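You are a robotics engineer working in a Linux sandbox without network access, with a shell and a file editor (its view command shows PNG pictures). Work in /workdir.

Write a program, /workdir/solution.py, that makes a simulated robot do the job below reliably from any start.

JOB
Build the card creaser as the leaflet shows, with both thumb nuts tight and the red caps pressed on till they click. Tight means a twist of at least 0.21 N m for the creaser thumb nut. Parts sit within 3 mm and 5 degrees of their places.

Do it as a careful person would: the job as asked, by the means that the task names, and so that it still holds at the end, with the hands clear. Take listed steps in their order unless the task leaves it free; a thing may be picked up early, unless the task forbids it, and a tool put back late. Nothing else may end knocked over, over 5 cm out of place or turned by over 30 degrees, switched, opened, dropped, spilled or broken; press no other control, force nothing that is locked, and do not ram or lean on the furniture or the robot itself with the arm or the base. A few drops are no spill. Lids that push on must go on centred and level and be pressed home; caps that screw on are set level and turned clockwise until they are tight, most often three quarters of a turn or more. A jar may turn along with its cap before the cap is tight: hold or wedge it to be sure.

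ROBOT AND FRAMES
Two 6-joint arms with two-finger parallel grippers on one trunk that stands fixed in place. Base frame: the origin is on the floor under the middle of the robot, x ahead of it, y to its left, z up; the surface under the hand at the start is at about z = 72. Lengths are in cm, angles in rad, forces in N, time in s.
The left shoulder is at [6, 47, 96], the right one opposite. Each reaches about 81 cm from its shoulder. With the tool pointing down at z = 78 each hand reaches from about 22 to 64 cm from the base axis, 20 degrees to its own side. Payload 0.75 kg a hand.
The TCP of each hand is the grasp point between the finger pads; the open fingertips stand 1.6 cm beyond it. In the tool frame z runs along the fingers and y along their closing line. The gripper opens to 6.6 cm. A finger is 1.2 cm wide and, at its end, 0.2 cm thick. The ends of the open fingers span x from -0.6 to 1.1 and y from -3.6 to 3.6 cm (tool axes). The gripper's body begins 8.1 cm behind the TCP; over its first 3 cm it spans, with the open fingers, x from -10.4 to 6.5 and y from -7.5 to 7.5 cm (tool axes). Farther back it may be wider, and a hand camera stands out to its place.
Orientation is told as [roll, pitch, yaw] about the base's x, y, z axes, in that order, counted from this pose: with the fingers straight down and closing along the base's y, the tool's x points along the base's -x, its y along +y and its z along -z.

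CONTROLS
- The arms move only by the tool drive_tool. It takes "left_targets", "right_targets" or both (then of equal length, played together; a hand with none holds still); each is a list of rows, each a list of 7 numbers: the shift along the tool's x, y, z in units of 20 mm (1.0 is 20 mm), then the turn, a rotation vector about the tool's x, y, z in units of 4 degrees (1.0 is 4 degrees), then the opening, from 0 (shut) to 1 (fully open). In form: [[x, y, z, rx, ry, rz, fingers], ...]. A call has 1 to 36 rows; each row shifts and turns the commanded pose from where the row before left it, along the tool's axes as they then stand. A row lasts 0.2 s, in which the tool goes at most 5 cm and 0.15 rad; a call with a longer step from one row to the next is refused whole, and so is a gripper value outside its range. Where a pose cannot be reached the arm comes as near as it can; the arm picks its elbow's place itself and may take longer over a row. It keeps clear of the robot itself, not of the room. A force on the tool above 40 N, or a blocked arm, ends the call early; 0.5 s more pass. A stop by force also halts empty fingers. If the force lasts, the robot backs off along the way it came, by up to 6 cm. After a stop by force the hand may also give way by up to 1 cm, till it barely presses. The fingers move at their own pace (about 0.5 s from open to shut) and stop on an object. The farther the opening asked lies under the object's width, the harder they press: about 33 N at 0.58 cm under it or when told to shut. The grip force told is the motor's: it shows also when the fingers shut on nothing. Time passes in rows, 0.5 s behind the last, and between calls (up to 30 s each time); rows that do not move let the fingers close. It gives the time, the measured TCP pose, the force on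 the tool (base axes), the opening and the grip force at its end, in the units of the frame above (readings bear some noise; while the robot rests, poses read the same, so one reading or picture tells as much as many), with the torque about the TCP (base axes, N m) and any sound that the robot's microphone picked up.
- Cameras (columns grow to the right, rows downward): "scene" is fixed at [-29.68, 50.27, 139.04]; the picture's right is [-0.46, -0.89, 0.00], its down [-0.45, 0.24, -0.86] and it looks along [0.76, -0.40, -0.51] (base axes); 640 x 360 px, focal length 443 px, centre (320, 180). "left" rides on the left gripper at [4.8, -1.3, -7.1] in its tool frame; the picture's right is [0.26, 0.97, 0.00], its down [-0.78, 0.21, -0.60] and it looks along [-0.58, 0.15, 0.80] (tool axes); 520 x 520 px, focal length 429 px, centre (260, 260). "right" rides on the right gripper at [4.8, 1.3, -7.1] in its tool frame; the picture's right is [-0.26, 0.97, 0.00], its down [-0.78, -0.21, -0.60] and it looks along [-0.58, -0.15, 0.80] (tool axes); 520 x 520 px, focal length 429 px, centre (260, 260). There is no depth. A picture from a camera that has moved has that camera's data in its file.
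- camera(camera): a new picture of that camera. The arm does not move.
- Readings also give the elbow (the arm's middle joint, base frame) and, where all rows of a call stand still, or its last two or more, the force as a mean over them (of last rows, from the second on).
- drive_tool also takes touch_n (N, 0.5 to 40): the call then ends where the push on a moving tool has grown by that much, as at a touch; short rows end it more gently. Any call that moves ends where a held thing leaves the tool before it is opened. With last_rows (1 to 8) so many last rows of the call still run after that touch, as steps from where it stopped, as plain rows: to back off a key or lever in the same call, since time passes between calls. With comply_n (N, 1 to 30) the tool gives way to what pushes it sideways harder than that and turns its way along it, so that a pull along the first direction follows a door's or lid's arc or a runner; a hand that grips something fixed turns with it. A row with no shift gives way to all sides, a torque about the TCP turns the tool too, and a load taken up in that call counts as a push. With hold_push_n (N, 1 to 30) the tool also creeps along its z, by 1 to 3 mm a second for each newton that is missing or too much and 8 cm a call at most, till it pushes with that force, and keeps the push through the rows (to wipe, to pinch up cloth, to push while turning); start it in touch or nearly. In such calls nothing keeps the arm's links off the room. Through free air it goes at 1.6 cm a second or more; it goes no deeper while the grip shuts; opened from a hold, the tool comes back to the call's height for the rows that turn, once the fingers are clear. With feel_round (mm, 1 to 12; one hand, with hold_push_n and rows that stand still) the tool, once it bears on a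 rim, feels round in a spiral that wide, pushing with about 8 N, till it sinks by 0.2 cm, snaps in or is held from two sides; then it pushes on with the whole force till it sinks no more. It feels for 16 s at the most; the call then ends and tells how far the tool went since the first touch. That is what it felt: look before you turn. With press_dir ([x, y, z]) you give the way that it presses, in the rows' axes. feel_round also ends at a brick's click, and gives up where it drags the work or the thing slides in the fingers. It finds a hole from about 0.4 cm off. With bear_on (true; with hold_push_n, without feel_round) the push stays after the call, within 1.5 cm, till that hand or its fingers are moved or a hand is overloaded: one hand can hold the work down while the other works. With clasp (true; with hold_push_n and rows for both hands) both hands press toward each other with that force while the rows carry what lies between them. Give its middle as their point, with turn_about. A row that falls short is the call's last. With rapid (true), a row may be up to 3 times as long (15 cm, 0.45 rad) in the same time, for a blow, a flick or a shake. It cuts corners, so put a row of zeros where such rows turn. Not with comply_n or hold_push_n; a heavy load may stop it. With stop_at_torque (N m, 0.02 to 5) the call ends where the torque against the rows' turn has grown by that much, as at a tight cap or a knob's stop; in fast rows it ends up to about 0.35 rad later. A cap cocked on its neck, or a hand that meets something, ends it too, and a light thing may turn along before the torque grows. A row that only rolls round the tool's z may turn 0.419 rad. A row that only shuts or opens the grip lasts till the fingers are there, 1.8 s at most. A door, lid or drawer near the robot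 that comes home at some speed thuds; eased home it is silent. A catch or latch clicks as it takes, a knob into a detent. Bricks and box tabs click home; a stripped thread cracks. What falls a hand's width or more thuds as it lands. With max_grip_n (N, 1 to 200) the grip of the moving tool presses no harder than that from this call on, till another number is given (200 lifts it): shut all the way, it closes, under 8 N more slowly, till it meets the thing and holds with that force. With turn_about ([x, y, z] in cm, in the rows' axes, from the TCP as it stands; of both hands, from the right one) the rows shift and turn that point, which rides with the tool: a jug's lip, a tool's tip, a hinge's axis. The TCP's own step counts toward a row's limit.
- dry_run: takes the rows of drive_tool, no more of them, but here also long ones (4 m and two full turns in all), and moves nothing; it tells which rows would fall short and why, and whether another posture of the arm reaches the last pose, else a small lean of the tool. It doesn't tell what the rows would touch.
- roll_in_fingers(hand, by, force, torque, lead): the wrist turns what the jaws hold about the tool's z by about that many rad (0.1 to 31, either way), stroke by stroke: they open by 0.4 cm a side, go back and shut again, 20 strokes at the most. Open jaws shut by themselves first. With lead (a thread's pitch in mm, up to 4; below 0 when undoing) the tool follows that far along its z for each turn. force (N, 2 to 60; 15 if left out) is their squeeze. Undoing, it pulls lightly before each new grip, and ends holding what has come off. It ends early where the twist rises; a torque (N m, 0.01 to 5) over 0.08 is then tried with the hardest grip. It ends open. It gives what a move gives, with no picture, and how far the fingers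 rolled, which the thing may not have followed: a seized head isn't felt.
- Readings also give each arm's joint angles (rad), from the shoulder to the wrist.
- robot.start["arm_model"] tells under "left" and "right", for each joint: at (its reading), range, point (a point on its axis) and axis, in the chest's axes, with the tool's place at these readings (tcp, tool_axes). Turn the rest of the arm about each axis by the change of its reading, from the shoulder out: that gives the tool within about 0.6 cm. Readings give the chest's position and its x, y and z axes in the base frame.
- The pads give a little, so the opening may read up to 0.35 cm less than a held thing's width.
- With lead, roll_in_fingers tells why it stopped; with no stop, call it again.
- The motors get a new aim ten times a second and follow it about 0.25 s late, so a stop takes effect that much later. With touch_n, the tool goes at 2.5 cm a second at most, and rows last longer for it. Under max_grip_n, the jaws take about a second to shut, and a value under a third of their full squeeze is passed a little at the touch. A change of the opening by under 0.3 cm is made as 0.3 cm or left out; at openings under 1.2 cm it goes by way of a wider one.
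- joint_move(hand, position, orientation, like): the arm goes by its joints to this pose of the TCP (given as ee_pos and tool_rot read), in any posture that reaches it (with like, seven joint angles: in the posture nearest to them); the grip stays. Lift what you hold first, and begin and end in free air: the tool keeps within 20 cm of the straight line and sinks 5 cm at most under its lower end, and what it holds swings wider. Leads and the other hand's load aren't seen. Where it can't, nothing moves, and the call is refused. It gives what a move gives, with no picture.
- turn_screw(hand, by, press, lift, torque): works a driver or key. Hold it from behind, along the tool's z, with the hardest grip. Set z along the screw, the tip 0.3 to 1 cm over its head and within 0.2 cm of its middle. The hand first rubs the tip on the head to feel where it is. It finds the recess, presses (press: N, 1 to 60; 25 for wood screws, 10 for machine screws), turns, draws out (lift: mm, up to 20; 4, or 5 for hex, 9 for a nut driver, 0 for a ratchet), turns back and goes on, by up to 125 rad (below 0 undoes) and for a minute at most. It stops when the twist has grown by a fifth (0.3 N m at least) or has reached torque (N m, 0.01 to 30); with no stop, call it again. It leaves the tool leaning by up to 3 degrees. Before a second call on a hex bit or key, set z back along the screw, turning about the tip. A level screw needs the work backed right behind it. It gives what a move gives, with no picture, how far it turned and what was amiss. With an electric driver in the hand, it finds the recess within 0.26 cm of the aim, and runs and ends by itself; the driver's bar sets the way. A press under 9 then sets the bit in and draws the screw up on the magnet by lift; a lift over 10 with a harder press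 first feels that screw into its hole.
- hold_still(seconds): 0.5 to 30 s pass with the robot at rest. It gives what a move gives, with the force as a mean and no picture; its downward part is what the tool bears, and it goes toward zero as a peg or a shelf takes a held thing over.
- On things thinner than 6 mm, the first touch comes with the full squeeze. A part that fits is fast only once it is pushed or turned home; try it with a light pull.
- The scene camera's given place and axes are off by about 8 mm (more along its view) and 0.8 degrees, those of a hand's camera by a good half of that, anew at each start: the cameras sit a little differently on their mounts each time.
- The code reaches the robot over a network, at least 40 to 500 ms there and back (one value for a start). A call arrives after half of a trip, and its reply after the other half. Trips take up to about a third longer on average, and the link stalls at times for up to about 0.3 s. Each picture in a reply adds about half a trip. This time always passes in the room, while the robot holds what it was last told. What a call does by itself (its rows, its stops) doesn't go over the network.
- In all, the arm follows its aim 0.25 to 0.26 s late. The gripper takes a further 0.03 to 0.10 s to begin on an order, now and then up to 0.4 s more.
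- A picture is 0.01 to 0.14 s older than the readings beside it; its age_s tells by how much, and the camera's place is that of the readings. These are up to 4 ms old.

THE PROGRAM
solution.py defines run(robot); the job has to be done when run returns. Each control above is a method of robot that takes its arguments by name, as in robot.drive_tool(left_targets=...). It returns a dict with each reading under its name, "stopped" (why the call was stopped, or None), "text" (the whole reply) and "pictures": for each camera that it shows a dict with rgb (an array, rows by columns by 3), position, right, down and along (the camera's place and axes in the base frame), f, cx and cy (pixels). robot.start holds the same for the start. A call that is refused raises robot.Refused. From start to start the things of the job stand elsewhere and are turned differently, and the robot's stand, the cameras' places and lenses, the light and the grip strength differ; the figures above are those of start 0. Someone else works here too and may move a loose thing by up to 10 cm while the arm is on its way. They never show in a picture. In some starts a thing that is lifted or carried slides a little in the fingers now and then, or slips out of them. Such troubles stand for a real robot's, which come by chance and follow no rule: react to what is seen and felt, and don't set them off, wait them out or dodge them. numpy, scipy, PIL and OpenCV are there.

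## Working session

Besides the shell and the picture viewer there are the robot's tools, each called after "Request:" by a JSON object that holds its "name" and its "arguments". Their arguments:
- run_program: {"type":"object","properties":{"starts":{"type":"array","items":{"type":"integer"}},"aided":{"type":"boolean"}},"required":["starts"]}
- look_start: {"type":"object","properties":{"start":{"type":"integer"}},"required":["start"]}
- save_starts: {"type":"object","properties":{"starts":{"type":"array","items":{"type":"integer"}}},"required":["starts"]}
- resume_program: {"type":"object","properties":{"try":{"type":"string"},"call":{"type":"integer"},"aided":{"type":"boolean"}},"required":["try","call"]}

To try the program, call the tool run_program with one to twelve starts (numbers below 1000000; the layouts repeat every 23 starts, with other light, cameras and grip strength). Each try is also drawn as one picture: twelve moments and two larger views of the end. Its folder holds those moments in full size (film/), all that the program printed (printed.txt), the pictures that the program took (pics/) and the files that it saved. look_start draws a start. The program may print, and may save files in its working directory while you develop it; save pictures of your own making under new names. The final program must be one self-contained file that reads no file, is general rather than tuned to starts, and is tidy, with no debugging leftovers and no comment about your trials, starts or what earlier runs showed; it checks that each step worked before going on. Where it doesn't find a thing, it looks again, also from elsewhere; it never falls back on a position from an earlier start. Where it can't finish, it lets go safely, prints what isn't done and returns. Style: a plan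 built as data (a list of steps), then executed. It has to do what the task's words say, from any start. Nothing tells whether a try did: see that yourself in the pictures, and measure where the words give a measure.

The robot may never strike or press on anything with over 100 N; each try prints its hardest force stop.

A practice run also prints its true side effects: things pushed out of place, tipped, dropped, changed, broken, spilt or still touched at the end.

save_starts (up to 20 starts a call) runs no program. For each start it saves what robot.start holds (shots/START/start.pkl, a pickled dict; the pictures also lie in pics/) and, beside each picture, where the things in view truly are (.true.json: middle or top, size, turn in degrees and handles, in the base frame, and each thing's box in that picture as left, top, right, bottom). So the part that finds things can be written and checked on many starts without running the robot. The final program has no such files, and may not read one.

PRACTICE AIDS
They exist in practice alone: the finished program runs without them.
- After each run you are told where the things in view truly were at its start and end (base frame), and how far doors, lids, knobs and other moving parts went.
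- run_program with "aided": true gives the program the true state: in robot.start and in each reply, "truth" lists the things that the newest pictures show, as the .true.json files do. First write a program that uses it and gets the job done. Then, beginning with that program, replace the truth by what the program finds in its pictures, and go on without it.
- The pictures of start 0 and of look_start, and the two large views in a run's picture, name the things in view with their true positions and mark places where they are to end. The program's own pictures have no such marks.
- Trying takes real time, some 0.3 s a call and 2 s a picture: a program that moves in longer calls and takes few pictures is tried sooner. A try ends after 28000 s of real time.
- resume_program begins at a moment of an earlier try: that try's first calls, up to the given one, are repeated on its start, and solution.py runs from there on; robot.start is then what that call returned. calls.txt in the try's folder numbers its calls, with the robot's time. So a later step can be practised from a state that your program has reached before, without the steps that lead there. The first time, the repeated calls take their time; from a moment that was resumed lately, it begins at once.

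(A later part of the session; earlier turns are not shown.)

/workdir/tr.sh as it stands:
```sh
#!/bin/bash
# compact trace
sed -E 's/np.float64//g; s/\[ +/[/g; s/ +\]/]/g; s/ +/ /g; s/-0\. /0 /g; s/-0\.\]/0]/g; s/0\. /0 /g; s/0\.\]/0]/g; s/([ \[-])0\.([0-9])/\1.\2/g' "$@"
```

Request:
{"name": "run_program", "arguments": {"starts": [93,94,95,96,97,98,99,100,101,102,103,108]}}

```text
start 93: the program ran to its end; ended at 2913 s after 1192 calls; force stops 0; side effects: none; picture: runs/043_start93/film.png
truly, at the start (base frame, cm): steel axle middle [46.0, -26.5, 79.0], turned -90.0 degrees; steel axle middle [46.0, -32.5, 79.0], turned -90.0 degrees; creasing wheel middle [28.0, 25.0, 73.9], turned -90.0 degrees; spacer ring middle [51.5, 23.1, 73.9], turned 19.0 degrees; creasing wheel middle [23.3, 13.7, 73.9], turned 82.0 degrees; spacer ring middle [53.2, -0.8, 73.5], turned 94.0 degrees; creasing wheel middle [23.3, -16.5, 73.9], turned -67.0 degrees; spacer ring middle [34.2, 18.0, 73.9], turned -139.0 degrees; creasing wheel middle [36.5, 25.0, 73.9], turned -90.0 degrees; spacer ring middle [45.7, 24.0, 73.9], turned -16.0 degrees; creasing wheel middle [53.0, 11.6, 73.7], turned 61.0 degrees; spacer ring middle [34.0, 5.0, 73.9], turned 73.0 degrees; post sleeve middle [51.2, -15.2, 76.8], turned -79.0 degrees; post sleeve middle [42.8, -51.4, 73.1], turned -1.0 degrees; bridge plate middle [46.5, -9.0, 73.7], turned -90.0 degrees; feed guide middle [46.0, -39.0, 77.8], turned -90.0 degrees
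truly, at the end (base frame, cm): creasing wheel middle [35.5, -10.3, 79.9], turned 1.0 degrees; creasing wheel middle [35.5, -10.4, 77.1], turned -162.0 degrees; creasing wheel middle [35.5, -5.9, 81.3], turned -51.0 degrees; post sleeve middle [35.5, -15.7, 78.6], turned -55.0 degrees; bridge plate middle [35.5, -8.2, 82.6], turned -91.0 degrees; feed guide middle [30.7, -9.3, 77.7], turned -91.0 degrees; creaser thumb nut middle [35.7, -0.7, 83.9], turned -147.0 degrees; creaser thumb nut middle [35.5, -15.7, 83.9], turned -66.0 degrees; axle cap middle [35.5, -10.4, 84.2], turned 111.0 degrees; axle cap middle [35.5, -5.9, 84.2], turned -127.0 degrees; beech axle block middle [45.9, -33.2, 74.6], turned -90.0 degrees; red carton top front flap middle [59.4, 15.0, 91.9], turned to -52.8 degrees (shut 90.0, open 0.0); plain carton top front flap middle [70.0, -36.4, 94.4], turned to 2.0 degrees (shut 90.0, open 0.0)
truly, parts that move: red carton top front flap turns from 90 (shut) to 0 (open) degrees: -52.8 at the start, -52.8 to -52.8 on the way, -52.8 at the end; plain carton top front flap turns from 90 (shut) to 0 (open) degrees: 2 at the start, 2 to 2 on the way, 2 at the end
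The creaser is built.

start 94: the program ran to its end; ended at 4592 s after 2042 calls; force stops 0; side effects: none; picture: runs/043_start94/film.png
truly, at the start (base frame, cm): steel axle middle [51.0, -31.5, 79.0], turned -90.0 degrees; steel axle middle [51.0, -37.5, 79.0], turned -90.0 degrees; creasing wheel middle [27.7, 23.1, 73.9], turned -147.0 degrees; spacer ring middle [31.4, 9.1, 73.9], turned 12.0 degrees; creasing wheel middle [49.9, 2.1, 73.9], turned -71.0 degrees; spacer ring middle [27.9, 1.7, 73.9], turned -133.0 degrees; creasing wheel middle [43.1, 11.7, 73.9], turned 126.0 degrees; spacer ring middle [54.7, 15.0, 73.9], turned -128.0 degrees; creasing wheel middle [42.2, 24.6, 73.9], turned -166.0 degrees; spacer ring middle [39.2, 0.0, 73.9], turned -172.0 degrees; creasing wheel middle [26.6, -6.9, 73.5], turned 154.0 degrees; spacer ring middle [59.2, -1.1, 73.4], turned -86.0 degrees; post sleeve middle [30.6, -16.5, 76.8], turned 106.0 degrees; post sleeve middle [27.8, -22.9, 76.8], turned -76.0 degrees; bridge plate middle [56.0, -17.8, 73.7], turned 93.0 degrees; feed guide middle [51.0, -44.0, 77.8], turned -90.0 degrees
truly, at the end (base frame, cm): steel axle middle [40.6, -15.0, 78.9], turned -12.0 degrees; steel axle middle [40.6, -10.6, 78.9], turned -20.0 degrees; creasing wheel middle [40.6, -10.6, 78.5], turned 4.0 degrees; creasing wheel middle [40.6, -15.0, 77.1], turned 171.0 degrees; creasing wheel middle [40.6, -15.0, 79.9], turned 171.0 degrees; creasing wheel middle [40.6, -10.6, 81.3], turned 30.0 degrees; creasing wheel middle [40.6, -10.6, 75.7], turned 98.0 degrees; spacer ring middle [40.6, -15.0, 81.3], turned 130.0 degrees; post sleeve middle [40.6, -20.4, 78.6], turned 143.0 degrees; post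 sleeve middle [40.6, -5.3, 78.6], turned -54.0 degrees; bridge plate middle [40.7, -12.7, 82.6], turned 90.0 degrees; feed guide middle [35.8, -13.9, 77.7], turned -90.0 degrees; creaser thumb nut middle [40.6, -20.3, 83.9], turned 91.0 degrees; creaser thumb nut middle [40.6, -5.3, 83.9], turned 106.0 degrees; axle cap middle [40.6, -15.0, 84.2], turned -149.0 degrees; axle cap middle [40.6, -10.6, 84.2], turned 30.0 degrees
The creaser is built.

start 95: the program ran to its end; ended at 3303 s after 1329 calls; force stops 0; side effects: none; picture: runs/043_start95/film.png
truly, at the start (base frame, cm): steel axle middle [56.0, -16.5, 79.0], turned -90.0 degrees; steel axle middle [56.0, -22.5, 79.0], turned -90.0 degrees; creasing wheel middle [34.1, 39.3, 73.9], turned -83.0 degrees; spacer ring middle [35.1, 12.1, 73.9], turned 146.0 degrees; creasing wheel middle [61.5, 16.9, 73.9], turned -157.0 degrees; spacer ring middle [49.2, 39.6, 73.9], turned 1.0 degrees; creasing wheel middle [62.1, 32.2, 73.9], turned 31.0 degrees; spacer ring middle [36.1, 26.7, 73.9], turned -57.0 degrees; creasing wheel middle [42.1, 37.4, 73.9], turned -172.0 degrees; spacer ring middle [39.0, 19.7, 73.9], turned -151.0 degrees; creasing wheel middle [47.4, 26.5, 73.9], turned -113.0 degrees; spacer ring middle [32.7, 3.5, 73.9], turned 55.0 degrees; post sleeve middle [43.0, -13.1, 76.8], turned 21.0 degrees; post sleeve middle [61.3, -10.4, 76.8], turned 97.0 degrees; bridge plate middle [61.4, 4.4, 73.7], turned 13.0 degrees; feed guide middle [56.0, -29.0, 77.8], turned -90.0 degrees
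truly, at the end (base frame, cm): steel axle middle [45.2, -0.3, 78.9], turned -102.0 degrees; creasing wheel middle [45.3, 4.3, 81.3], turned 125.0 degrees; creasing wheel middle [45.2, -0.2, 79.9], turned -60.0 degrees; spacer ring middle [45.2, -0.2, 81.3], turned 133.0 degrees; creasing wheel middle [45.2, -0.2, 77.1], turned 175.0 degrees; post sleeve middle [45.0, -5.6, 78.6], turned 34.0 degrees; bridge plate middle [45.2, 2.0, 82.6], turned -91.0 degrees; feed guide middle [40.4, 0.8, 77.7], turned -91.0 degrees; creaser thumb nut middle [45.4, 9.4, 83.9], turned 132.0 degrees; creaser thumb nut middle [45.1, -5.6, 83.9], turned 21.0 degrees; axle cap middle [45.2, -0.2, 84.3], turned 153.0 degrees; axle cap middle [45.3, 4.3, 84.2], turned -3.0 degrees
The creaser is built.

start 96: the program ran to its end; ended at 3222 s after 1249 calls; force stops 1, the hardest at 40 N; side effects: none; picture: runs/043_start96/film.png
truly, at the start (base frame, cm): steel axle middle [46.0, -16.5, 79.0], turned -90.0 degrees; steel axle middle [46.0, -22.5, 79.0], turned -90.0 degrees; creasing wheel middle [23.4, 35.6, 73.9], turned 120.0 degrees; spacer ring middle [47.7, 14.1, 73.9], turned -143.0 degrees; creasing wheel middle [28.0, 26.5, 73.9], turned -90.0 degrees; spacer ring middle [53.3, 5.6, 73.4], turned -176.0 degrees; creasing wheel middle [47.1, 29.2, 73.9], turned 168.0 degrees; spacer ring middle [36.7, 28.1, 73.9], turned 174.0 degrees; creasing wheel middle [53.7, 21.7, 73.5], turned 164.0 degrees; spacer ring middle [52.2, -0.3, 73.9], turned -86.0 degrees; creasing wheel middle [36.9, 18.2, 73.9], turned 71.0 degrees; spacer ring middle [36.3, 36.5, 73.9], turned 146.0 degrees; post sleeve middle [23.7, 3.8, 76.8], turned 53.0 degrees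; post sleeve middle [39.1, -30.0, 76.8], turned 47.0 degrees; bridge plate middle [46.5, 1.0, 73.7], turned -90.0 degrees; feed guide middle [46.0, -29.0, 77.8], turned -90.0 degrees
truly, at the end (base frame, cm): creasing wheel middle [35.6, -0.1, 79.9], turned -148.0 degrees; creasing wheel middle [35.7, 4.2, 78.5], turned -104.0 degrees; creasing wheel middle [35.6, -0.2, 77.1], turned 154.0 degrees; creasing wheel middle [35.8, 4.3, 81.3], turned 62.0 degrees; creasing wheel middle [35.6, 4.2, 75.7], turned 179.0 degrees; post sleeve middle [35.7, 9.5, 78.6], turned -23.0 degrees; post sleeve middle [35.6, -5.5, 78.6], turned 98.0 degrees; bridge plate middle [35.7, 2.0, 82.6], turned -90.0 degrees; feed guide middle [30.8, 0.9, 77.7], turned -90.0 degrees; creaser thumb nut middle [35.7, 9.5, 83.9], turned -147.0 degrees; creaser thumb nut middle [35.6, -5.5, 83.9], turned 27.0 degrees; axle cap middle [35.6, -0.1, 84.2], turned 100.0 degrees; axle cap middle [35.8, 4.3, 84.2], turned 84.0 degrees; red carton top front flap middle [59.4, 25.0, 91.9], turned to -52.8 degrees (shut 90.0, open 0.0); beech axle block middle [45.8, -23.2, 74.6], turned -90.0 degrees
truly, parts that move: red carton top front flap turns from 90 (shut) to 0 (open) degrees: -52.8 at the start, -52.8 to -52.8 on the way, -52.8 at the end
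The creaser is built.

start 97: the program ran to its end; ended at 3757 s after 1578 calls; force stops 0; side effects: none; picture: runs/043_start97/film.png
truly, at the start (base frame, cm): steel axle middle [61.0, -11.5, 79.0], turned -90.0 degrees; steel axle middle [61.0, -17.5, 79.0], turned -90.0 degrees; creasing wheel middle [39.1, 19.8, 73.9], turned -179.0 degrees; spacer ring middle [36.6, 39.9, 73.4], turned -160.0 degrees; creasing wheel middle [65.9, 24.1, 73.9], turned 176.0 degrees; spacer ring middle [52.4, 21.3, 73.9], turned -23.0 degrees; creasing wheel middle [39.0, 11.8, 73.9], turned 78.0 degrees; spacer ring middle [67.1, 9.0, 73.9], turned -43.0 degrees; creasing wheel middle [38.4, 29.6, 73.9], turned -98.0 degrees; spacer ring middle [52.8, 33.8, 73.9], turned -54.0 degrees; creasing wheel middle [45.2, 37.6, 73.9], turned 44.0 degrees; spacer ring middle [45.1, 22.9, 73.9], turned 177.0 degrees; post sleeve middle [47.7, -7.9, 76.8], turned 151.0 degrees; post sleeve middle [41.3, -29.5, 76.8], turned 46.0 degrees; bridge plate middle [61.5, 6.0, 73.7], turned -90.0 degrees; feed guide middle [61.0, -24.0, 77.8], turned -90.0 degrees
truly, at the end (base frame, cm): creasing wheel middle [50.3, 9.3, 78.5], turned 123.0 degrees; creasing wheel middle [50.3, 9.3, 81.3], turned 133.0 degrees; spacer ring middle [50.3, 9.3, 79.9], turned -21.0 degrees; creasing wheel middle [50.3, 4.9, 77.1], turned 20.0 degrees; spacer ring middle [50.4, 4.9, 81.3], turned -90.0 degrees; creasing wheel middle [50.4, 4.9, 79.9], turned 157.0 degrees; creasing wheel middle [50.3, 9.3, 75.7], turned 148.0 degrees; spacer ring middle [50.3, 4.9, 78.5], turned -107.0 degrees; post sleeve middle [50.2, 14.5, 78.6], turned 126.0 degrees; post sleeve middle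 [50.4, -0.4, 78.6], turned -43.0 degrees; bridge plate middle [50.3, 7.0, 82.6], turned 91.0 degrees; feed guide middle [45.5, 5.7, 77.7], turned -89.0 degrees; creaser thumb nut middle [50.4, -0.4, 83.9], turned 175.0 degrees; creaser thumb nut middle [50.2, 14.6, 83.9], turned -79.0 degrees; axle cap middle [50.3, 9.3, 84.2], turned -165.0 degrees; axle cap middle [50.3, 4.8, 84.3], turned 72.0 degrees
The creaser is built.

start 98: the program ran to its end; ended at 3101 s after 1319 calls; force stops 0; side effects: none; picture: runs/043_start98/film.png
truly, at the start (base frame, cm): steel axle middle [56.0, -31.5, 79.0], turned -90.0 degrees; steel axle middle [56.0, -37.5, 79.0], turned -90.0 degrees; creasing wheel middle [40.2, 24.0, 73.9], turned -80.0 degrees; spacer ring middle [61.0, 7.0, 73.9], turned 49.0 degrees; creasing wheel middle [31.9, -5.9, 73.7], turned -10.0 degrees; spacer ring middle [33.5, 8.1, 73.9], turned 59.0 degrees; creasing wheel middle [40.4, 3.6, 73.9], turned -94.0 degrees; spacer ring middle [58.6, -9.5, 73.9], turned -142.0 degrees; creasing wheel middle [50.8, 25.8, 73.6], turned -86.0 degrees; spacer ring middle [57.8, -0.4, 73.9], turned 102.0 degrees; creasing wheel middle [46.5, 11.5, 73.9], turned -90.0 degrees; spacer ring middle [35.4, 13.7, 73.9], turned -50.0 degrees; post sleeve middle [39.4, -49.7, 76.8], turned -41.0 degrees; post sleeve middle [61.6, -40.1, 76.8], turned 160.0 degrees; bridge plate middle [60.5, -21.2, 73.7], turned -174.0 degrees; feed guide middle [56.0, -44.0, 77.8], turned -90.0 degrees
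truly, at the end (base frame, cm): steel axle middle [45.4, -15.1, 78.9], turned -34.0 degrees; steel axle middle [45.4, -10.8, 78.9], turned -31.0 degrees; creasing wheel middle [45.4, -15.2, 77.1], turned 164.0 degrees; creasing wheel middle [45.4, -10.8, 81.3], turned 153.0 degrees; spacer ring middle [45.4, -15.1, 81.3], turned 149.0 degrees; creasing wheel middle [45.4, -15.2, 79.9], turned 3.0 degrees; post sleeve middle [45.4, -20.4, 78.6], turned 35.0 degrees; post sleeve middle [45.3, -5.5, 78.6], turned -138.0 degrees; bridge plate middle [45.4, -13.0, 82.6], turned -89.0 degrees; feed guide middle [40.6, -14.2, 77.7], turned -89.0 degrees; creaser thumb nut middle [45.3, -5.4, 83.9], turned 53.0 degrees; creaser thumb nut middle [45.5, -20.4, 83.9], turned 56.0 degrees; axle cap middle [45.4, -10.8, 84.2], turned 132.0 degrees; axle cap middle [45.4, -15.1, 84.2], turned 126.0 degrees; beech axle block middle [55.8, -38.0, 74.6], turned -91.0 degrees
The creaser is built.

start 99: the program ran to its end; ended at 2646 s after 1130 calls; force stops 0; side effects: none; picture: runs/043_start99/film.png
truly, at the start (base frame, cm): steel axle middle [51.0, -21.5, 79.0], turned -90.0 degrees; steel axle middle [51.0, -27.5, 79.0], turned -90.0 degrees; creasing wheel middle [48.4, 25.3, 73.9], turned 92.0 degrees; spacer ring middle [54.4, 23.3, 73.9], turned 107.0 degrees; creasing wheel middle [34.0, 26.1, 73.9], turned 93.0 degrees; creasing wheel middle [41.9, 12.1, 73.9], turned -10.0 degrees; spacer ring middle [29.3, 1.3, 73.9], turned 39.0 degrees; creasing wheel middle [41.5, 30.0, 73.9], turned -90.0 degrees; spacer ring middle [56.4, -9.5, 73.9], turned -64.0 degrees; creasing wheel middle [41.5, 21.5, 73.9], turned -90.0 degrees;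 spacer ring middle [55.3, 17.9, 73.9], turned 155.0 degrees; post sleeve middle [28.9, -9.4, 76.8], turned -30.0 degrees; post sleeve middle [28.0, -26.1, 76.8], turned -166.0 degrees; bridge plate middle [55.9, 1.1, 73.7], turned 140.0 degrees; feed guide middle [51.0, -34.0, 77.8], turned -90.0 degrees; creaser thumb nut middle [35.6, -35.8, 74.0], turned 98.0 degrees
truly, at the end (base frame, cm): creasing wheel middle [40.5, -5.0, 79.9], turned -132.0 degrees; creasing wheel middle [40.5, -0.6, 81.3], turned -120.0 degrees; post sleeve middle [40.6, -10.3, 78.6], turned -135.0 degrees; bridge plate middle [40.5, -2.8, 82.6], turned 91.0 degrees; feed guide middle [35.7, -4.1, 77.7], turned -89.0 degrees; creaser thumb nut middle [40.6, -10.4, 83.9], turned 0.0 degrees; creaser thumb nut middle [40.4, 4.6, 83.9], turned -18.0 degrees; axle cap middle [40.6, -5.0, 84.2], turned 51.0 degrees; axle cap middle [40.5, -0.6, 84.2], turned 9.0 degrees; beech axle block middle [50.7, -28.1, 74.6], turned -90.0 degrees
The creaser is built.

start 100: the program ran to its end; ended at 4436 s after 1883 calls; force stops 0; side effects: none; picture: runs/043_start100/film.png
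truly, at the start (base frame, cm): steel axle middle [61.0, -21.5, 79.0], turned -90.0 degrees; steel axle middle [61.0, -27.5, 79.0], turned -90.0 degrees; creasing wheel middle [43.0, 25.2, 73.9], turned -93.0 degrees; spacer ring middle [45.3, 33.8, 73.9], turned -43.0 degrees; creasing wheel middle [61.8, 10.6, 73.9], turned -1.0 degrees; spacer ring middle [36.1, 7.0, 73.4], turned 85.0 degrees; creasing wheel middle [43.9, -17.9, 73.9], turned -16.0 degrees; spacer ring middle [36.1, 18.8, 73.4], turned 94.0 degrees; creasing wheel middle [52.9, 34.6, 73.9], turned 83.0 degrees; spacer ring middle [59.7, 18.2, 73.9], turned -163.0 degrees; creasing wheel middle [51.5, 21.5, 73.9], turned -90.0 degrees; spacer ring middle [66.3, 24.0, 73.9], turned 108.0 degrees; post sleeve middle [39.7, -44.8, 73.1], turned 174.0 degrees; post sleeve middle [39.5, -35.2, 76.8], turned -171.0 degrees; bridge plate middle [68.0, -9.6, 73.6], turned -173.0 degrees; feed guide middle [61.0, -34.0, 77.8], turned -90.0 degrees
truly, at the end (base frame, cm): creasing wheel middle [50.3, -0.7, 81.3], turned -44.0 degrees; creasing wheel middle [50.4, -5.0, 79.9], turned -50.0 degrees; post sleeve middle [50.5, -10.3, 78.6], turned 83.0 degrees; bridge plate middle [50.3, -2.8, 82.6], turned -89.0 degrees; feed guide middle [60.7, -34.1, 77.8], turned -89.0 degrees; creaser thumb nut middle [50.2, 4.7, 83.9], turned -91.0 degrees; axle cap middle [38.3, -10.3, 74.1], turned 87.0 degrees; axle cap middle [54.2, -28.0, 74.1], turned 134.0 degrees
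Traceback (most recent call last):
  File "solution.py", line 2210, in run
    builder.carry_out(step)
    ~~~~~~~~~~~~~~~~~^^^^^^
  File "solution.py", line 2185, in carry_out
    raise trouble or Setback(f"the {step.kind.name} took too many moves")
  File "solution.py", line 2171, in carry_out
    self.bring(step)
    ~~~~~~~~~~^^^^^^
  File "solution.py", line 1990, in bring
    move = held[0] if held else self.fetch(step)
                                ~~~~~~~~~~^^^^^^
  File "solution.py", line 1983, in fetch
    raise Setback(f"no {step.kind.name} was found that the arms can bring to its place")
<run_path>.Setback: no nut was found that the arms can bring to its place
Stopped because no nut was found that the arms can bring to its place. Not done: right nut, left cap, right cap, feed guide

start 101: the program ran to its end; ended at 2746 s after 1270 calls; force stops 0; side effects: none; picture: runs/043_start101/film.png
truly, at the start (base frame, cm): steel axle middle [51.0, -26.5, 79.0], turned -90.0 degrees; steel axle middle [51.0, -32.5, 79.0], turned -90.0 degrees; creasing wheel middle [30.3, 18.9, 73.9], turned -1.0 degrees; spacer ring middle [30.4, 2.6, 73.9], turned -100.0 degrees; creasing wheel middle [28.5, -4.0, 73.9], turned 85.0 degrees; spacer ring middle [56.4, 10.2, 73.9], turned -163.0 degrees; creasing wheel middle [43.2, 6.4, 73.9], turned -170.0 degrees; spacer ring middle [42.8, 16.6, 73.9], turned 118.0 degrees; creasing wheel middle [41.1, 22.7, 73.9], turned 8.0 degrees; spacer ring middle [56.8, 23.5, 73.9], turned -169.0 degrees; creasing wheel middle [50.2, 21.0, 73.9], turned 111.0 degrees; spacer ring middle [56.8, -3.9, 73.9], turned 160.0 degrees; post sleeve middle [30.0, -12.5, 76.8], turned 82.0 degrees; post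 sleeve middle [61.4, -10.1, 73.1], turned -86.0 degrees; bridge plate middle [51.5, -9.0, 73.7], turned -90.0 degrees; feed guide middle [51.0, -39.0, 77.8], turned -90.0 degrees
truly, at the end (base frame, cm): steel axle middle [40.5, -5.8, 78.9], turned -11.0 degrees; creasing wheel middle [40.5, -10.3, 79.9], turned 149.0 degrees; creasing wheel middle [40.5, -5.8, 75.7], turned 115.0 degrees; spacer ring middle [40.5, -10.3, 81.3], turned 135.0 degrees; creasing wheel middle [40.5, -5.8, 81.3], turned -170.0 degrees; creasing wheel middle [40.5, -5.8, 78.5], turned 158.0 degrees; creasing wheel middle [40.5, -10.3, 77.1], turned 156.0 degrees; post sleeve middle [40.5, -0.6, 78.6], turned 83.0 degrees; post sleeve middle [40.5, -15.6, 78.6], turned 156.0 degrees; bridge plate middle [40.4, -8.1, 82.6], turned -90.0 degrees; feed guide middle [35.7, -9.3, 77.7], turned -90.0 degrees; creaser thumb nut middle [40.5, -0.6, 83.9], turned -174.0 degrees; creaser thumb nut middle [40.5, -15.6, 83.9], turned 152.0 degrees; axle cap middle [40.5, -5.8, 84.2], turned 9.0 degrees; axle cap middle [40.5, -10.2, 84.2], turned -132.0 degrees; beech axle block middle [50.6, -33.1, 74.6], turned -91.0 degrees
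The creaser is built.

start 102: the program ran to its end; ended at 2831 s after 1223 calls; force stops 0; side effects: none; picture: runs/043_start102/film.png
truly, at the start (base frame, cm): steel axle middle [51.0, -21.5, 79.0], turned -90.0 degrees; steel axle middle [51.0, -27.5, 79.0], turned -90.0 degrees; creasing wheel middle [43.1, 29.8, 73.9], turned -125.0 degrees; spacer ring middle [38.6, 15.9, 73.9], turned 75.0 degrees; creasing wheel middle [31.7, 23.0, 73.9], turned 2.0 degrees; spacer ring middle [55.0, 11.2, 73.9], turned -55.0 degrees; creasing wheel middle [28.8, 12.9, 73.9], turned 179.0 degrees; spacer ring middle [56.8, 20.0, 73.9], turned -134.0 degrees; creasing wheel middle [58.6, 29.1, 73.5], turned -161.0 degrees; spacer ring middle [50.0, 11.4, 73.9], turned -90.0 degrees; creasing wheel middle [34.4, 34.0, 73.9], turned -130.0 degrees; spacer ring middle [48.4, 16.5, 73.9], turned 41.0 degrees; post sleeve middle [56.2, -24.5, 76.8], turned 89.0 degrees; post sleeve middle [48.1, -0.1, 76.8], turned 109.0 degrees; bridge plate middle [57.6, -3.3, 73.7], turned 119.0 degrees; feed guide middle [51.0, -34.0, 77.8], turned -90.0 degrees
truly, at the end (base frame, cm): creasing wheel middle [40.5, -5.4, 77.1], turned 129.0 degrees; creasing wheel middle [40.5, -1.0, 78.5], turned -87.0 degrees; creasing wheel middle [40.5, -1.0, 75.7], turned -77.0 degrees; creasing wheel middle [40.5, -1.0, 81.3], turned 92.0 degrees; creasing wheel middle [40.5, -5.4, 79.9], turned -54.0 degrees; post sleeve middle [40.6, 4.2, 78.6], turned 137.0 degrees; post sleeve middle [40.4, -10.7, 78.6], turned 95.0 degrees; bridge plate middle [40.5, -3.3, 82.6], turned 89.0 degrees; feed guide middle [35.7, -4.4, 77.7], turned -91.0 degrees; creaser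 thumb nut middle [40.6, 4.3, 83.9], turned 150.0 degrees; creaser thumb nut middle [40.4, -10.7, 83.9], turned -127.0 degrees; axle cap middle [40.5, -1.0, 84.2], turned 175.0 degrees; axle cap middle [40.5, -5.4, 84.2], turned 31.0 degrees; beech axle block middle [50.8, -28.1, 74.6], turned -90.0 degrees; red carton top front flap middle [64.4, 20.0, 91.9], turned to -52.8 degrees (shut 90.0, open 0.0)
truly, parts that move: red carton top front flap turns from 90 (shut) to 0 (open) degrees: -52.8 at the start, -52.8 to -52.8 on the way, -52.8 at the end
The creaser is built.

start 103: the program ran to its end; ended at 3140 s after 1320 calls; force stops 0; side effects: none; picture: runs/043_start103/film.png
truly, at the start (base frame, cm): steel axle middle [51.0, -36.5, 79.0], turned -90.0 degrees; steel axle middle [51.0, -42.5, 79.0], turned -90.0 degrees; creasing wheel middle [28.3, -9.0, 73.9], turned 88.0 degrees; spacer ring middle [49.4, -6.3, 73.9], turned -135.0 degrees; creasing wheel middle [28.4, 18.3, 73.9], turned 165.0 degrees; spacer ring middle [56.2, 6.1, 73.9], turned 52.0 degrees; creasing wheel middle [41.1, 6.2, 73.9], turned 110.0 degrees; spacer ring middle [41.5, -5.1, 73.9], turned -62.0 degrees; creasing wheel middle [40.9, 19.3, 73.9], turned 71.0 degrees; spacer ring middle [31.9, 7.3, 73.9], turned -70.0 degrees; creasing wheel middle [49.7, 8.8, 73.9], turned -108.0 degrees; spacer ring middle [59.3, -22.9, 73.4], turned -84.0 degrees; post sleeve middle [29.3, -42.0, 76.8], turned 82.0 degrees; post sleeve middle [54.2, -60.4, 73.1], turned 17.0 degrees; bridge plate middle [51.5, -19.0, 73.7], turned -90.0 degrees; feed guide middle [51.0, -49.0, 77.8], turned -90.0 degrees
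truly, at the end (base frame, cm): creasing wheel middle [40.3, -15.9, 75.7], turned 119.0 degrees; spacer ring middle [40.3, -15.9, 77.1], turned -91.0 degrees; creasing wheel middle [40.3, -15.9, 78.5], turned -1.0 degrees; creasing wheel middle [40.3, -20.3, 77.1], turned -7.0 degrees; spacer ring middle [40.3, -20.3, 75.7], turned 113.0 degrees; creasing wheel middle [40.3, -20.3, 79.9], turned 175.0 degrees; spacer ring middle [40.3, -20.3, 78.5], turned -58.0 degrees; creasing wheel middle [40.3, -15.9, 81.3], turned -123.0 degrees; spacer ring middle [40.3, -15.9, 79.9], turned -31.0 degrees; post sleeve middle [40.3, -10.6, 78.6], turned 142.0 degrees; post sleeve middle [40.2, -25.6, 78.6], turned -54.0 degrees; bridge plate middle [40.2, -18.1, 82.6], turned -91.0 degrees; feed guide middle [35.5, -19.3, 77.7], turned -91.0 degrees; creaser thumb nut middle [40.4, -10.6, 83.9], turned 51.0 degrees; creaser thumb nut middle [40.2, -25.6, 83.9], turned 96.0 degrees; axle cap middle [40.3, -15.9, 84.2], turned 7.0 degrees
The creaser is built.

start 108: the program ran to its end; ended at 3197 s after 1314 calls; force stops 0; side effects: none; picture: runs/043_start108/film.png
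truly, at the start (base frame, cm): steel axle middle [46.0, -6.5, 79.0], turned -90.0 degrees; steel axle middle [46.0, -12.5, 79.0], turned -90.0 degrees; creasing wheel middle [34.3, 45.0, 73.9], turned -77.0 degrees; spacer ring middle [37.6, 29.3, 73.9], turned -139.0 degrees; creasing wheel middle [43.8, 25.6, 73.9], turned -173.0 degrees; spacer ring middle [26.6, 30.7, 73.9], turned 165.0 degrees; creasing wheel middle [51.6, 36.6, 73.9], turned 124.0 degrees; spacer ring middle [24.3, 45.7, 73.9], turned -72.0 degrees; creasing wheel middle [51.5, 27.8, 73.9], turned 24.0 degrees; spacer ring middle [21.8, 11.8, 73.4], turned 19.0 degrees; creasing wheel middle [25.4, 37.2, 73.9], turned -87.0 degrees; spacer ring middle [25.3, 50.8, 73.4], turned 143.0 degrees; post sleeve middle [25.3, -0.7, 76.8], turned -179.0 degrees; post sleeve middle [37.8, -31.2, 73.1], turned -1.0 degrees; bridge plate middle [51.1, 13.1, 73.7], turned 173.0 degrees; feed guide middle [46.0, -19.0, 77.8], turned -90.0 degrees
truly, at the end (base frame, cm): creasing wheel middle [35.0, 9.9, 77.1], turned -136.0 degrees; creasing wheel middle [35.1, 14.3, 75.7], turned -84.0 degrees; creasing wheel middle [35.0, 10.0, 79.9], turned -145.0 degrees; creasing wheel middle [35.0, 14.3, 81.3], turned 129.0 degrees; creasing wheel middle [35.0, 14.3, 78.5], turned -133.0 degrees; post sleeve middle [35.0, 4.6, 78.6], turned -8.0 degrees; bridge plate middle [35.0, 12.2, 82.6], turned -90.0 degrees; feed guide middle [30.2, 10.9, 77.7], turned 90.0 degrees; creaser thumb nut middle [35.0, 4.6, 83.9], turned 7.0 degrees; creaser thumb nut middle [35.1, 19.6, 83.9], turned -94.0 degrees; axle cap middle [35.0, 14.3, 84.2], turned -106.0 degrees; axle cap middle [35.0, 9.9, 84.2], turned 41.0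 degrees; red carton top front flap middle [59.4, 35.0, 91.9], turned to -52.8 degrees (shut 90.0, open 0.0); red carton middle [63.2, 35.2, 80.8], turned -87.0 degrees; small carton top front flap middle [69.3, -43.0, 87.4], turned to 48.2 degrees (shut 90.0, open 0.0); creaser base middle [33.5, 12.1, 79.0], turned -90.0 degrees
truly, parts that move: red carton top front flap turns from 90 (shut) to 0 (open) degrees: -52.8 at the start, -52.8 to -52.8 on the way, -52.8 at the end; small carton top front flap turns from 90 (shut) to 0 (open) degrees: 48.2 at the start, 48.2 to 48.2 on the way, 48.2 at the end
The creaser is built.
```

```bash
cd /workdir; ls runs | tail -15; ./tr.sh runs/043_start100/trace.txt | tail -60
```

```text
042_start79
042_start80
042_start85
043_start100
043_start101
043_start102
043_start103
043_start108
043_start93
043_start94
043_start95
043_start96
043_start97
043_start98
043_start99
1104 2604s twist 1 .21 2.81 .06 [8.6 -9.3 1.6]
1105 2606s twist 1 .33 2.81 .09 [2.8 -3.2 -.1]
1106 2607s twist 1 .34 2.81 .09 [6.8 -6.5 .9]
1107 2608s twist 1 .36 2.81 .12 [6. -7. 2.5]
1108 2610s twist 1 .41 2.83 .15 [7.5 -8.3 2.]
1113 2618s creaser .73 216 [-.2 .21 0 0 0 .02]
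1113 2618s check .78 144 .83 .29 [.03 .04 .04 0 0 0]
1113 2618s == right nut 3.77 right 22.16 1
1117 2641s examine nut .92 [.09 .22 -.08 0 -.01 0]
1120 2648s rethink .88 [0 -.02 .01 -.01 0 0]
1123 2659s examine nut .80 [.01 .04 -.01 0 0 0]
1125 2664s at pick [-.04 -.02 .08 0 -.01 0] [-7.7 -2.6 2.1]
1126 2666s gripped 2.94 32.90 [.29 .32 .04 0 -.02 0]
1129 2671s held 2.87 .72 204 [-.01 -.07 .17 -.07 0 .02]
1129 2671s seat .14 1.00 .00 .00 20.26
1130 2676s ! drive_tool stopped in row 14 (right hand): the held thing left the tool; the commanded pose is now the measured one ['thud']
1130 2676s setback the nut isn't in the fingers
1133 2681s locate .77 500 [-.04 .07 -.02 0 0 .01]
1142 2696s search nut []
1169 2753s search nut []
1221 2877s search nut []
1249 2939s search nut []
1301 3064s search nut []
1301 3064s == right nut inf None None 0
1301 3064s setback no nut was found that the arms can bring to its place
1305 3078s locate .76 499 [.02 0 0 0 0 0]
1332 3135s search nut []
1384 3259s search nut []
1384 3259s == right nut inf None None 0
1384 3259s setback no nut was found that the arms can bring to its place
1388 3272s locate .75 499 [-.04 -.03 0 0 0 0]
1415 3329s search nut []
1467 3454s search nut []
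1467 3454s == right nut inf None None 0
1467 3454s setback no nut was found that the arms can bring to its place
1471 3467s locate .76 497 [.04 .03 -.01 0 0 0]
1498 3524s search nut []
1550 3649s search nut []
1550 3649s == right nut inf None None 0
1550 3649s setback no nut was found that the arms can bring to its place
1554 3662s locate .76 500 [-.01 -.01 -.01 0 0 0]
1581 3719s search nut []
1633 3843s search nut []
1633 3843s == right nut inf None None 0
1633 3843s setback no nut was found that the arms can bring to its place
1637 3857s locate .75 500 [-.02 -.01 -.01 0 0 0]
1664 3914s search nut []
1716 4038s search nut []
1716 4038s == right nut inf None None 0
1716 4038s setback no nut was found that the arms can bring to its place
1720 4052s locate .75 506 [.03 .04 -.01 0 0 0]
1747 4109s search nut []
1799 4233s search nut []
1799 4233s == right nut inf None None 0
1799 4233s setback no nut was found that the arms can bring to its place
1803 4247s locate .75 513 [-.01 -.01 -.01 0 0 0]
1830 4303s search nut []
1882 4428s search nut []
1882 4428s == right nut inf None None 0
1882 4428s setback no nut was found that the arms can bring to its place
```

```bash
cd /workdir; ls runs/043_start100 | head -20; cat runs/043_start100/printed.txt | tail -20; ls runs/043_start100/film | head -30
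```

```text
calls.txt
ck_0_100.pkl
ck_10_528.pkl
ck_11_586.pkl
ck_12_616.pkl
ck_13_667.pkl
ck_14_699.pkl
ck_15_749.pkl
ck_16_1113.pkl
ck_1_129.pkl
ck_2_159.pkl
ck_3_220.pkl
ck_4_268.pkl
ck_5_302.pkl
ck_6_360.pkl
ck_7_423.pkl
ck_8_450.pkl
ck_9_483.pkl
ck_stock_100.pkl
film
Traceback (most recent call last):
  File "solution.py", line 2210, in run
    builder.carry_out(step)
    ~~~~~~~~~~~~~~~~~^^^^^^
  File "solution.py", line 2185, in carry_out
    raise trouble or Setback(f"the {step.kind.name} took too many moves")
  File "solution.py", line 2171, in carry_out
    self.bring(step)
    ~~~~~~~~~~^^^^^^
  File "solution.py", line 1990, in bring
    move = held[0] if held else self.fetch(step)
                                ~~~~~~~~~~^^^^^^
  File "solution.py", line 1983, in fetch
    raise Setback(f"no {step.kind.name} was found that the arms can bring to its place")
<run_path>.Setback: no nut was found that the arms can bring to its place
Stopped because no nut was found that the arms can bring to its place. Not done: right nut, left cap, right cap, feed guide
00_0s.png
01_87s.png
02_156s.png
03_419s.png
04_818s.png
05_1131s.png
06_1556s.png
07_1917s.png
08_2617s.png
09_3576s.png
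10_3972s.png
11_4436s.png
```

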